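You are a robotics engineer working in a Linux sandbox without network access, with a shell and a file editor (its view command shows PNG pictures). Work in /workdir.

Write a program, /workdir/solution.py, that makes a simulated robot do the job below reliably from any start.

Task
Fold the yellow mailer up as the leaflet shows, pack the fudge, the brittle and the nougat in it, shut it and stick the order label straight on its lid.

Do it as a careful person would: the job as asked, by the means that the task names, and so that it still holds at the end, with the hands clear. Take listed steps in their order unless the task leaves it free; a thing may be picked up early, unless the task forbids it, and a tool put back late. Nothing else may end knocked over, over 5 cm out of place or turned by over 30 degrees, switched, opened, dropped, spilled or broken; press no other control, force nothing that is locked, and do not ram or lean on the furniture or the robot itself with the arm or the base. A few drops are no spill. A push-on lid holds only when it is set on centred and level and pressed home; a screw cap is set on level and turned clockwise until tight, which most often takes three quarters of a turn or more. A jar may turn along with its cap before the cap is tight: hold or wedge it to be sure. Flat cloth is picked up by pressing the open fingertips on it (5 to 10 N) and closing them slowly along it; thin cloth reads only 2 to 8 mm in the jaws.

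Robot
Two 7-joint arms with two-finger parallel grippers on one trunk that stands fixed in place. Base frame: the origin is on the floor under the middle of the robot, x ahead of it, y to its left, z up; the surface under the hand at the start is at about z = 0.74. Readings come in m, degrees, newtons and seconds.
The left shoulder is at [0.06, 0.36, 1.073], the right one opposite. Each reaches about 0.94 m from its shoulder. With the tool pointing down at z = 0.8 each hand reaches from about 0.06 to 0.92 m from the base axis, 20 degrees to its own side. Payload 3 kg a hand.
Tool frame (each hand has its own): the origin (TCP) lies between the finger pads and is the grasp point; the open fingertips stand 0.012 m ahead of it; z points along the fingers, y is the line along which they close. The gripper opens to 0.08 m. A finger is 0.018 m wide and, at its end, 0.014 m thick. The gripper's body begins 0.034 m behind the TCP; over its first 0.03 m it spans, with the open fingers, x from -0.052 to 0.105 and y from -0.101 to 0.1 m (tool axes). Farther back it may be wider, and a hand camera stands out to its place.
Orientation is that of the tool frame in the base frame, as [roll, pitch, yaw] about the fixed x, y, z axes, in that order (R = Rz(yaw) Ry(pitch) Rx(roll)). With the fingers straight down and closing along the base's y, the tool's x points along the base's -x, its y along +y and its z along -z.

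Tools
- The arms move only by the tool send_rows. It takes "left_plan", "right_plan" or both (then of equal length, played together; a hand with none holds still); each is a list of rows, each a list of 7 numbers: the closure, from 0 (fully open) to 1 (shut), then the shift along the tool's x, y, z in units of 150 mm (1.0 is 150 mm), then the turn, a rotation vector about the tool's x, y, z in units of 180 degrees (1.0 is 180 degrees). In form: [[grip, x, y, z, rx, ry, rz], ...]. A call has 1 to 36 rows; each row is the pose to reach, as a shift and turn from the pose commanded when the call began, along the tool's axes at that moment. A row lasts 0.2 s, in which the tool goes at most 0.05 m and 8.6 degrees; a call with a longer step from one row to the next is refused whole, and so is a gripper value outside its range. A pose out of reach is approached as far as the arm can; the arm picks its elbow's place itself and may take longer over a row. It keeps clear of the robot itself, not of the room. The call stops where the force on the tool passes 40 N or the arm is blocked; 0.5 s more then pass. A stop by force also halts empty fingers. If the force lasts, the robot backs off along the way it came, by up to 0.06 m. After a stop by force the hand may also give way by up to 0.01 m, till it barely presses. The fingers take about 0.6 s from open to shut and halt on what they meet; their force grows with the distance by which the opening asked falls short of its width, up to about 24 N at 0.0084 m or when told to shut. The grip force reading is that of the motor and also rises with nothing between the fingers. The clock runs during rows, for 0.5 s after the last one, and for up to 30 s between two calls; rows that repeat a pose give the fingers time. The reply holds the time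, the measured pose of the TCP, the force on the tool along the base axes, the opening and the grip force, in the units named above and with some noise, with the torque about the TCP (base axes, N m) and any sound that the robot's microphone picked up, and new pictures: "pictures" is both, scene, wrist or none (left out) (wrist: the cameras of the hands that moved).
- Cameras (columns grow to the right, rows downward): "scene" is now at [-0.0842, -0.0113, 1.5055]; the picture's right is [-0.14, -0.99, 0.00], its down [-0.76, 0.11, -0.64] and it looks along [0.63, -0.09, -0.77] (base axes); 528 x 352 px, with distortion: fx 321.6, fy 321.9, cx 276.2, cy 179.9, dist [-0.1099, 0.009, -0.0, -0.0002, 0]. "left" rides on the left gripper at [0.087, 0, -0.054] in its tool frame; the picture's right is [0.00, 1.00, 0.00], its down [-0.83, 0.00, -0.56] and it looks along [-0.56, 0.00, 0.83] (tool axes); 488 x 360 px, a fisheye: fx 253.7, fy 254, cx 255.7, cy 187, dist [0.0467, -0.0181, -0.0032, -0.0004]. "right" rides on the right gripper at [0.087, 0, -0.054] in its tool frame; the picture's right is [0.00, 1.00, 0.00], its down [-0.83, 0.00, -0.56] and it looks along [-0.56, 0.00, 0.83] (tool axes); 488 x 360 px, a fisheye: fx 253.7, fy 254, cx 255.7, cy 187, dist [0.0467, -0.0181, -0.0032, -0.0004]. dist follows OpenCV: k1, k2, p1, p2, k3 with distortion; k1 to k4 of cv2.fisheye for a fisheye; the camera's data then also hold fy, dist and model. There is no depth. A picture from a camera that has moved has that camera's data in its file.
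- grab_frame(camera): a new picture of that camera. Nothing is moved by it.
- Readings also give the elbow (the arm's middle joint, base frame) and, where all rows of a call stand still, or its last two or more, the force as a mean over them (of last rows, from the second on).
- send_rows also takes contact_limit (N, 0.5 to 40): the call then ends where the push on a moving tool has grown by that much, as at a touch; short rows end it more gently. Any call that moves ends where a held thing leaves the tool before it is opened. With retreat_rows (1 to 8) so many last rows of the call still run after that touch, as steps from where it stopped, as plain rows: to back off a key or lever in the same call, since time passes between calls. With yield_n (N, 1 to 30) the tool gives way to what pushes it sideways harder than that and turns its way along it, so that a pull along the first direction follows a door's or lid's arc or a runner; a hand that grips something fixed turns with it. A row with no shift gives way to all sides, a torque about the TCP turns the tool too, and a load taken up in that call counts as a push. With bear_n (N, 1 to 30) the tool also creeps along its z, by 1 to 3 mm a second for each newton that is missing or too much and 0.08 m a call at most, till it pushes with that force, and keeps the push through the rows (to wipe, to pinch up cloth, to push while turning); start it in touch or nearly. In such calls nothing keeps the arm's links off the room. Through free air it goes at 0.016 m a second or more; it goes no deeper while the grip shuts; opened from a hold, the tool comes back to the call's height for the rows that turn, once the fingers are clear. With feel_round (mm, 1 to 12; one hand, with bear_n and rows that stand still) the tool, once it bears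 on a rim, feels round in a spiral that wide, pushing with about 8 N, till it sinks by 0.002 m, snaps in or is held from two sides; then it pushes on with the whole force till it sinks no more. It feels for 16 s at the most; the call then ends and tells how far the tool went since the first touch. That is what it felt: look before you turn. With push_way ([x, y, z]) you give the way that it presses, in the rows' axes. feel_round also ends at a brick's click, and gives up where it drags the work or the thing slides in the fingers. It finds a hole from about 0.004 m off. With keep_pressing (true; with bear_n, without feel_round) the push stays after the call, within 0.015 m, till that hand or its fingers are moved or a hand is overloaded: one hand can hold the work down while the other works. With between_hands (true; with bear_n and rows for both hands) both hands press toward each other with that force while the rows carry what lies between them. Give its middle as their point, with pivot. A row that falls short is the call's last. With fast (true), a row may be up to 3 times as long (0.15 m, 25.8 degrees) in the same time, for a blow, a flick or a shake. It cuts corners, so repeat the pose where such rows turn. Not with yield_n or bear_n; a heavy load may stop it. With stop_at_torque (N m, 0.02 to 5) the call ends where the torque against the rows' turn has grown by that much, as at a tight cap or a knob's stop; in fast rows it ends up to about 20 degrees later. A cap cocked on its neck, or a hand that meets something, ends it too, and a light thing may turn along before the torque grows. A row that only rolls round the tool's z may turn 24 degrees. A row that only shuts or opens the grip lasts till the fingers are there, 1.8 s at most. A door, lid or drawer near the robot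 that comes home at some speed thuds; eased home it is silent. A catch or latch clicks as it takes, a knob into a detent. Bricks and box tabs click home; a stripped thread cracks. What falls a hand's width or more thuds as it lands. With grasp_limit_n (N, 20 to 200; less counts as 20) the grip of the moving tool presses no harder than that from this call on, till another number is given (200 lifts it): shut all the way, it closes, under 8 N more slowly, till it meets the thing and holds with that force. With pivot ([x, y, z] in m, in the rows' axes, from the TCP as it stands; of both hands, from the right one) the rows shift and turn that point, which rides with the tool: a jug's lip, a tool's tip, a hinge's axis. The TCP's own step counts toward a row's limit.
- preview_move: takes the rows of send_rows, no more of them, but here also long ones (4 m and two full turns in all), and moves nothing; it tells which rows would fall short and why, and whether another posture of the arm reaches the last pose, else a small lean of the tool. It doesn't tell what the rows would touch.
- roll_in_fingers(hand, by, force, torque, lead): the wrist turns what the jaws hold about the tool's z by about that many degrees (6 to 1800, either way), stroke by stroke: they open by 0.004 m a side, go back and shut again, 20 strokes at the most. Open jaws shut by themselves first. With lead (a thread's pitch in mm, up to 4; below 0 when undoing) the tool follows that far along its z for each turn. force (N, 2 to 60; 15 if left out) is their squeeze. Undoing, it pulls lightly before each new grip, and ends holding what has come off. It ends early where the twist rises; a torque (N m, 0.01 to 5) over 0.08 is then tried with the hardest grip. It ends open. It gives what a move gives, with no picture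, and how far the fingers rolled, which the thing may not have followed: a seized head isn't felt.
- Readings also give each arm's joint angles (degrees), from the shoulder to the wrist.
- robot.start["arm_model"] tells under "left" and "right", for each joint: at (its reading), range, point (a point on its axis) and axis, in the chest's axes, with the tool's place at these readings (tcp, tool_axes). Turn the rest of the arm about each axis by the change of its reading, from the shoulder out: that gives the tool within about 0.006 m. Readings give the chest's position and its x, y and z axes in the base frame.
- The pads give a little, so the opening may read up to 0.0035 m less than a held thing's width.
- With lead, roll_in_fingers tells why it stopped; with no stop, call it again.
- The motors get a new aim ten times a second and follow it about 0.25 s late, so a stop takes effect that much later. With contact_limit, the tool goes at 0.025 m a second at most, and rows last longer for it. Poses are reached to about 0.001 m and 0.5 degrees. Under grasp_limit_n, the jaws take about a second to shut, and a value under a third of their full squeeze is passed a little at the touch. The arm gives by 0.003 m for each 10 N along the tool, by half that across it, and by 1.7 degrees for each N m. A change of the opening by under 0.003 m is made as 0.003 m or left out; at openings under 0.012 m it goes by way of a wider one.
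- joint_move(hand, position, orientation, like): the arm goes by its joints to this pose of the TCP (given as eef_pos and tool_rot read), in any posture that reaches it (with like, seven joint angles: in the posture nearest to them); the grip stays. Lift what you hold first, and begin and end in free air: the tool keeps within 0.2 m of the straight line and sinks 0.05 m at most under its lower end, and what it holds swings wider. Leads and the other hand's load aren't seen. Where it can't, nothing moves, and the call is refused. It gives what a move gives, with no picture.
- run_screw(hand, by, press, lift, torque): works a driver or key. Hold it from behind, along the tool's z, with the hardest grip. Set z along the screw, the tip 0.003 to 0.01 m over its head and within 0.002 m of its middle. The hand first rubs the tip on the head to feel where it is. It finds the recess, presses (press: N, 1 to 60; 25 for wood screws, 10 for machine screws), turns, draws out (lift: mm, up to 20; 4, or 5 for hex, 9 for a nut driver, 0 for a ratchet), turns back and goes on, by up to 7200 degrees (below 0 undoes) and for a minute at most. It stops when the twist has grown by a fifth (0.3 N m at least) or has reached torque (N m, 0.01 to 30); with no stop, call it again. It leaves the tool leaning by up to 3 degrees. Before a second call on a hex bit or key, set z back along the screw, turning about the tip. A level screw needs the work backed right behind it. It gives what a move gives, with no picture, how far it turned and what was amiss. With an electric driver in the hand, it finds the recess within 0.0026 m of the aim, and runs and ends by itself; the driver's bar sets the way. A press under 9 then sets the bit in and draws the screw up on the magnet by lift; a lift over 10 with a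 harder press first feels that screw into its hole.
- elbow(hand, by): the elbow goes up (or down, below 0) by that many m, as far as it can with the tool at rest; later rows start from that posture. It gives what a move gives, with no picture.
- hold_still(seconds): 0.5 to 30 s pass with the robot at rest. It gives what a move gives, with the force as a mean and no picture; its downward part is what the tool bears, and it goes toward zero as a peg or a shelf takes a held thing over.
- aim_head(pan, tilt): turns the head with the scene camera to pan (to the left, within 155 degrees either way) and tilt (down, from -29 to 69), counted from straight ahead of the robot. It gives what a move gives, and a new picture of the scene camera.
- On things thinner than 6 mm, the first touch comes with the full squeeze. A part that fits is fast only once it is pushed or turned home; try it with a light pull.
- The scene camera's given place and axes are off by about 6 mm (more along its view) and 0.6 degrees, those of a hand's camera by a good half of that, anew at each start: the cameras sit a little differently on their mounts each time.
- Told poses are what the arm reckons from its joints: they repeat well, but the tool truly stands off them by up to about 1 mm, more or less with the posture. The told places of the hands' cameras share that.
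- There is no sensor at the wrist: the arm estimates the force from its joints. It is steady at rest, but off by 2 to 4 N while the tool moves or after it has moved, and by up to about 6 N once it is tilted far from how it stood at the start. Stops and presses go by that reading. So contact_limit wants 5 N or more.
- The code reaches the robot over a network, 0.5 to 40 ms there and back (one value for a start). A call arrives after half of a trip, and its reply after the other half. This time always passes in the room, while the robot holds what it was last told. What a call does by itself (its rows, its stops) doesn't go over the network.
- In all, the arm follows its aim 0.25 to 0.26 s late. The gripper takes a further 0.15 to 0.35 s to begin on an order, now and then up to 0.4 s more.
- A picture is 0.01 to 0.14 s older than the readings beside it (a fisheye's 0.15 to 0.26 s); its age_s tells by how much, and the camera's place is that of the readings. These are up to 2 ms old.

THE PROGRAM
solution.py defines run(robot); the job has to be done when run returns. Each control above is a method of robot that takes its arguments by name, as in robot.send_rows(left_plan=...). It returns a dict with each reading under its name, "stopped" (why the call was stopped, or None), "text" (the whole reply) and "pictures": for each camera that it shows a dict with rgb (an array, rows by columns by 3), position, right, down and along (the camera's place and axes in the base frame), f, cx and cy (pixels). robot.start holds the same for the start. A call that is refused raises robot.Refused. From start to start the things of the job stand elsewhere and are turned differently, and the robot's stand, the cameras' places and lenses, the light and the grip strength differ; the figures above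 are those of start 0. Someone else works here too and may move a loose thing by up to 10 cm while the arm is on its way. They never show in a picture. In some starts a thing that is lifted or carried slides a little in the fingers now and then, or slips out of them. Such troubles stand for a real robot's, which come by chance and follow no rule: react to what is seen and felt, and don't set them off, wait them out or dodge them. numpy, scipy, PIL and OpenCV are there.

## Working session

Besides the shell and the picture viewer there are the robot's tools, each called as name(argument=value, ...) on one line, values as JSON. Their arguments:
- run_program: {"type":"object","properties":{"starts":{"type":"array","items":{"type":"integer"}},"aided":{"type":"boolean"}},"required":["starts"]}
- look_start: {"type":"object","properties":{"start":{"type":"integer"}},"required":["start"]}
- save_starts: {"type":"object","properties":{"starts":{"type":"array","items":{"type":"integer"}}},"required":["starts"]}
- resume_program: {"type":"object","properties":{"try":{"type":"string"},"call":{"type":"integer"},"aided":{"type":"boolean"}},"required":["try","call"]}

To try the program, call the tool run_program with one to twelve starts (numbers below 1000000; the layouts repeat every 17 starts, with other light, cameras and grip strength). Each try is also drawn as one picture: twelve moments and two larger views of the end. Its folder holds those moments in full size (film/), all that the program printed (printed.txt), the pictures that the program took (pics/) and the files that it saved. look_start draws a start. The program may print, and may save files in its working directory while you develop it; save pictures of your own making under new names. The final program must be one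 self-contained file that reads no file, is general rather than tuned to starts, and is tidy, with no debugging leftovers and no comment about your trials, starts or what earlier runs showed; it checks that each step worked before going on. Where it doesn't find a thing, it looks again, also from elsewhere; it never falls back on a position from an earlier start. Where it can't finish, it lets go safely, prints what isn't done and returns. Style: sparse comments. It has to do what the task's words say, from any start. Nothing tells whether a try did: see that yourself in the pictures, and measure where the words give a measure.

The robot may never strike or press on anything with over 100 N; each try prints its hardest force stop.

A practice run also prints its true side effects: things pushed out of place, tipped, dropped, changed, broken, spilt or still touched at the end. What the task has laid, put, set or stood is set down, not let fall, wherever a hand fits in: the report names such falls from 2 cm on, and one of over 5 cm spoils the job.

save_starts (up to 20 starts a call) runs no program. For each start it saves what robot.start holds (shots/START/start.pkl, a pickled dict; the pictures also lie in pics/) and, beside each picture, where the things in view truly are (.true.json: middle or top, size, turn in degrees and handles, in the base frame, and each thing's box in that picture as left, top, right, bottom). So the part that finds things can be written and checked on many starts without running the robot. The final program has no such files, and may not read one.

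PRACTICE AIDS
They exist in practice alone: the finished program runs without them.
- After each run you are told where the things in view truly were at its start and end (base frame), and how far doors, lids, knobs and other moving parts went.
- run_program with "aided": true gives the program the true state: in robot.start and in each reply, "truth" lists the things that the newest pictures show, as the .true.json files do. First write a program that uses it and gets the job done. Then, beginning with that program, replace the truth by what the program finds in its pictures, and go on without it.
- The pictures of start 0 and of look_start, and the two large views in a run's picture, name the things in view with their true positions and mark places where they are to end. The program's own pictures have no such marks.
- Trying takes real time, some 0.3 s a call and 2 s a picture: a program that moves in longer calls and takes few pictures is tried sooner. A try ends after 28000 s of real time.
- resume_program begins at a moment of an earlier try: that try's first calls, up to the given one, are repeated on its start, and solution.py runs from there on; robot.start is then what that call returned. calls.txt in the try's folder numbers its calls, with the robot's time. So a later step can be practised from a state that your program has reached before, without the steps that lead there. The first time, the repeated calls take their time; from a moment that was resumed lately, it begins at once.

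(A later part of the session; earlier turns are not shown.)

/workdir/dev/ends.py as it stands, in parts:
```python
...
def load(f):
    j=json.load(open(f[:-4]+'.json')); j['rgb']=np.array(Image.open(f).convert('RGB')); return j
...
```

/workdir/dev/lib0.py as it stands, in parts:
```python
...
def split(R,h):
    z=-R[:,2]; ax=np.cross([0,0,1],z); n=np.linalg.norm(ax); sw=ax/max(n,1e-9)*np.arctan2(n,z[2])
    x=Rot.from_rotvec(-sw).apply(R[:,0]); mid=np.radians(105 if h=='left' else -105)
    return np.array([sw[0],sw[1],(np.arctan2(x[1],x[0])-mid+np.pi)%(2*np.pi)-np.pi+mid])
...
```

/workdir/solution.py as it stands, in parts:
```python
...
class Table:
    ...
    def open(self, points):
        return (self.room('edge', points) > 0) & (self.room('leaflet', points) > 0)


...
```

View /workdir/runs/077_start111/film.png

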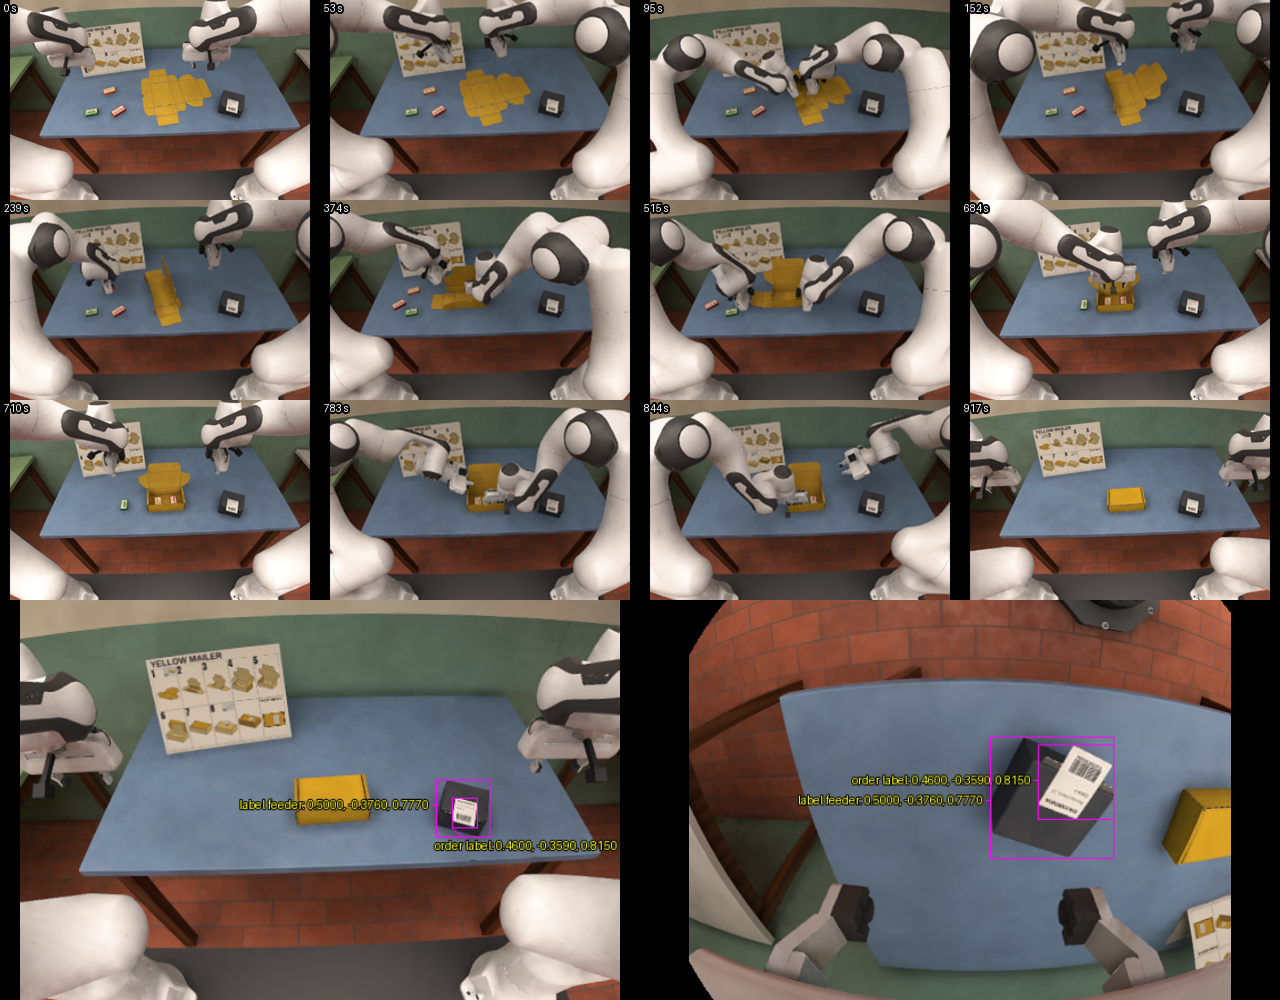

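```bash
cd /workdir; cmp solution.py runs/076_start100/solution.py && cmp solution.py runs/076_start111/solution.py && echo "solution.py is the one that ran"; python -m py_compile solution.py && echo compiles; grep -nE "open\(|pickle|truth|imwrite|\.save\(|#" solution.py | grep -v "table.open\|def open\|_open" ; grep -n "print(" solution.py; cat runs/076_start*/printed.txt; python dev/ends.py 076; cp v/a.png /tmp/ends.png; python - <<'EOF'
import glob,json,numpy as np
from PIL import Image, ImageDraw
exec(open('/workdir/solution.py').read())
tiles=[]
for s in (100,111):
    P=sorted(glob.glob(f'/workdir/runs/076_start{s}/pics/*_left.png'),key=lambda f:int(f.split('/')[-1].split('_')[0]))
    C=[]
    for f in P:
        j=json.load(open(f[:-4]+'.json')); p=np.array(j['position'])
        if 0.42<p[0]<0.52 and -0.05<p[1]<0.08 and 0.89<p[2]<0.93 and j['along'][0]>0.4 and j['along'][2]<-0.7: C.append(f)
    tiles.append(Image.open(C[-1]).convert('RGB')); print(s,[c.split('/')[-1] for c in C])
e=Image.open('/tmp/ends.png').crop((0,0,976,340)); o=Image.new('RGB',(976,700))
for k,t in enumerate(tiles): o.paste(t,(488*k,0))
o.paste(e,(0,360)); o.save('/workdir/v/a.png')
EOF
```

```text
solution.py is the one that ran
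compiles
1245:        print(f'Trying again at {self.arms.reply["time_s"]:.0f} s:', re.split(r';| \(the', str(trouble))[0])
1708:        print(f'Not done ({trouble}):', ', '.join(name for name, _ in steps))
Trying again at 41 s: missed the grip
076_start100 share 0.77 skew 1.8 deg back edge at v=59.9 289
076_start111 share 0.91 skew 1.5 deg back edge at v=57.5 289
100 ['467_left.png', '472_left.png', '476_left.png', '493_left.png', '497_left.png', '501_left.png', '517_left.png']
111 ['473_left.png', '478_left.png', '482_left.png', '503_left.png', '507_left.png', '511_left.png', '527_left.png']
```

View /workdir/v/a.png

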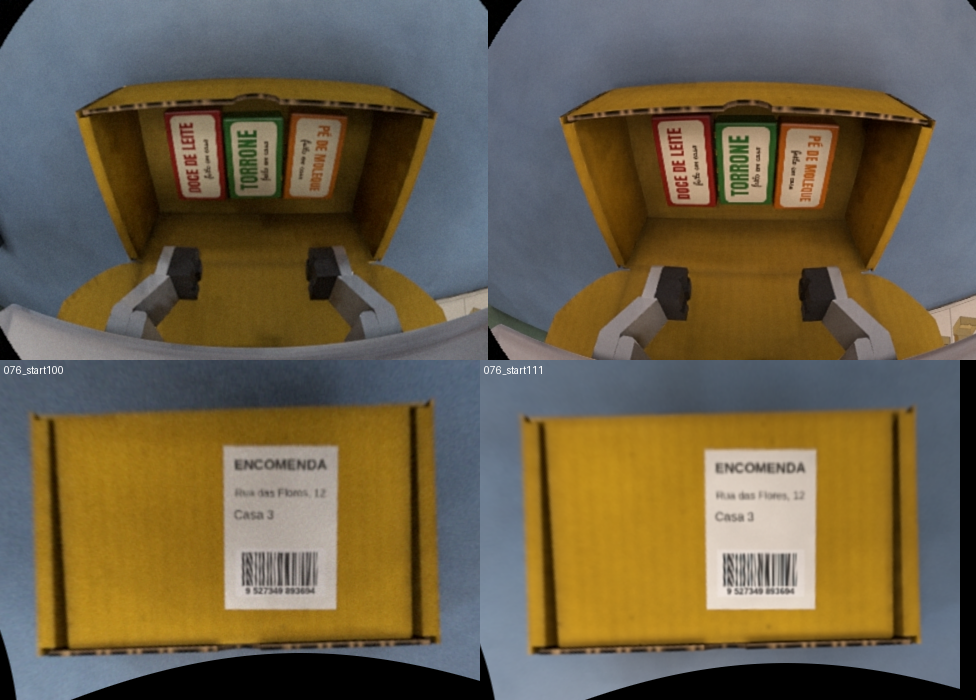

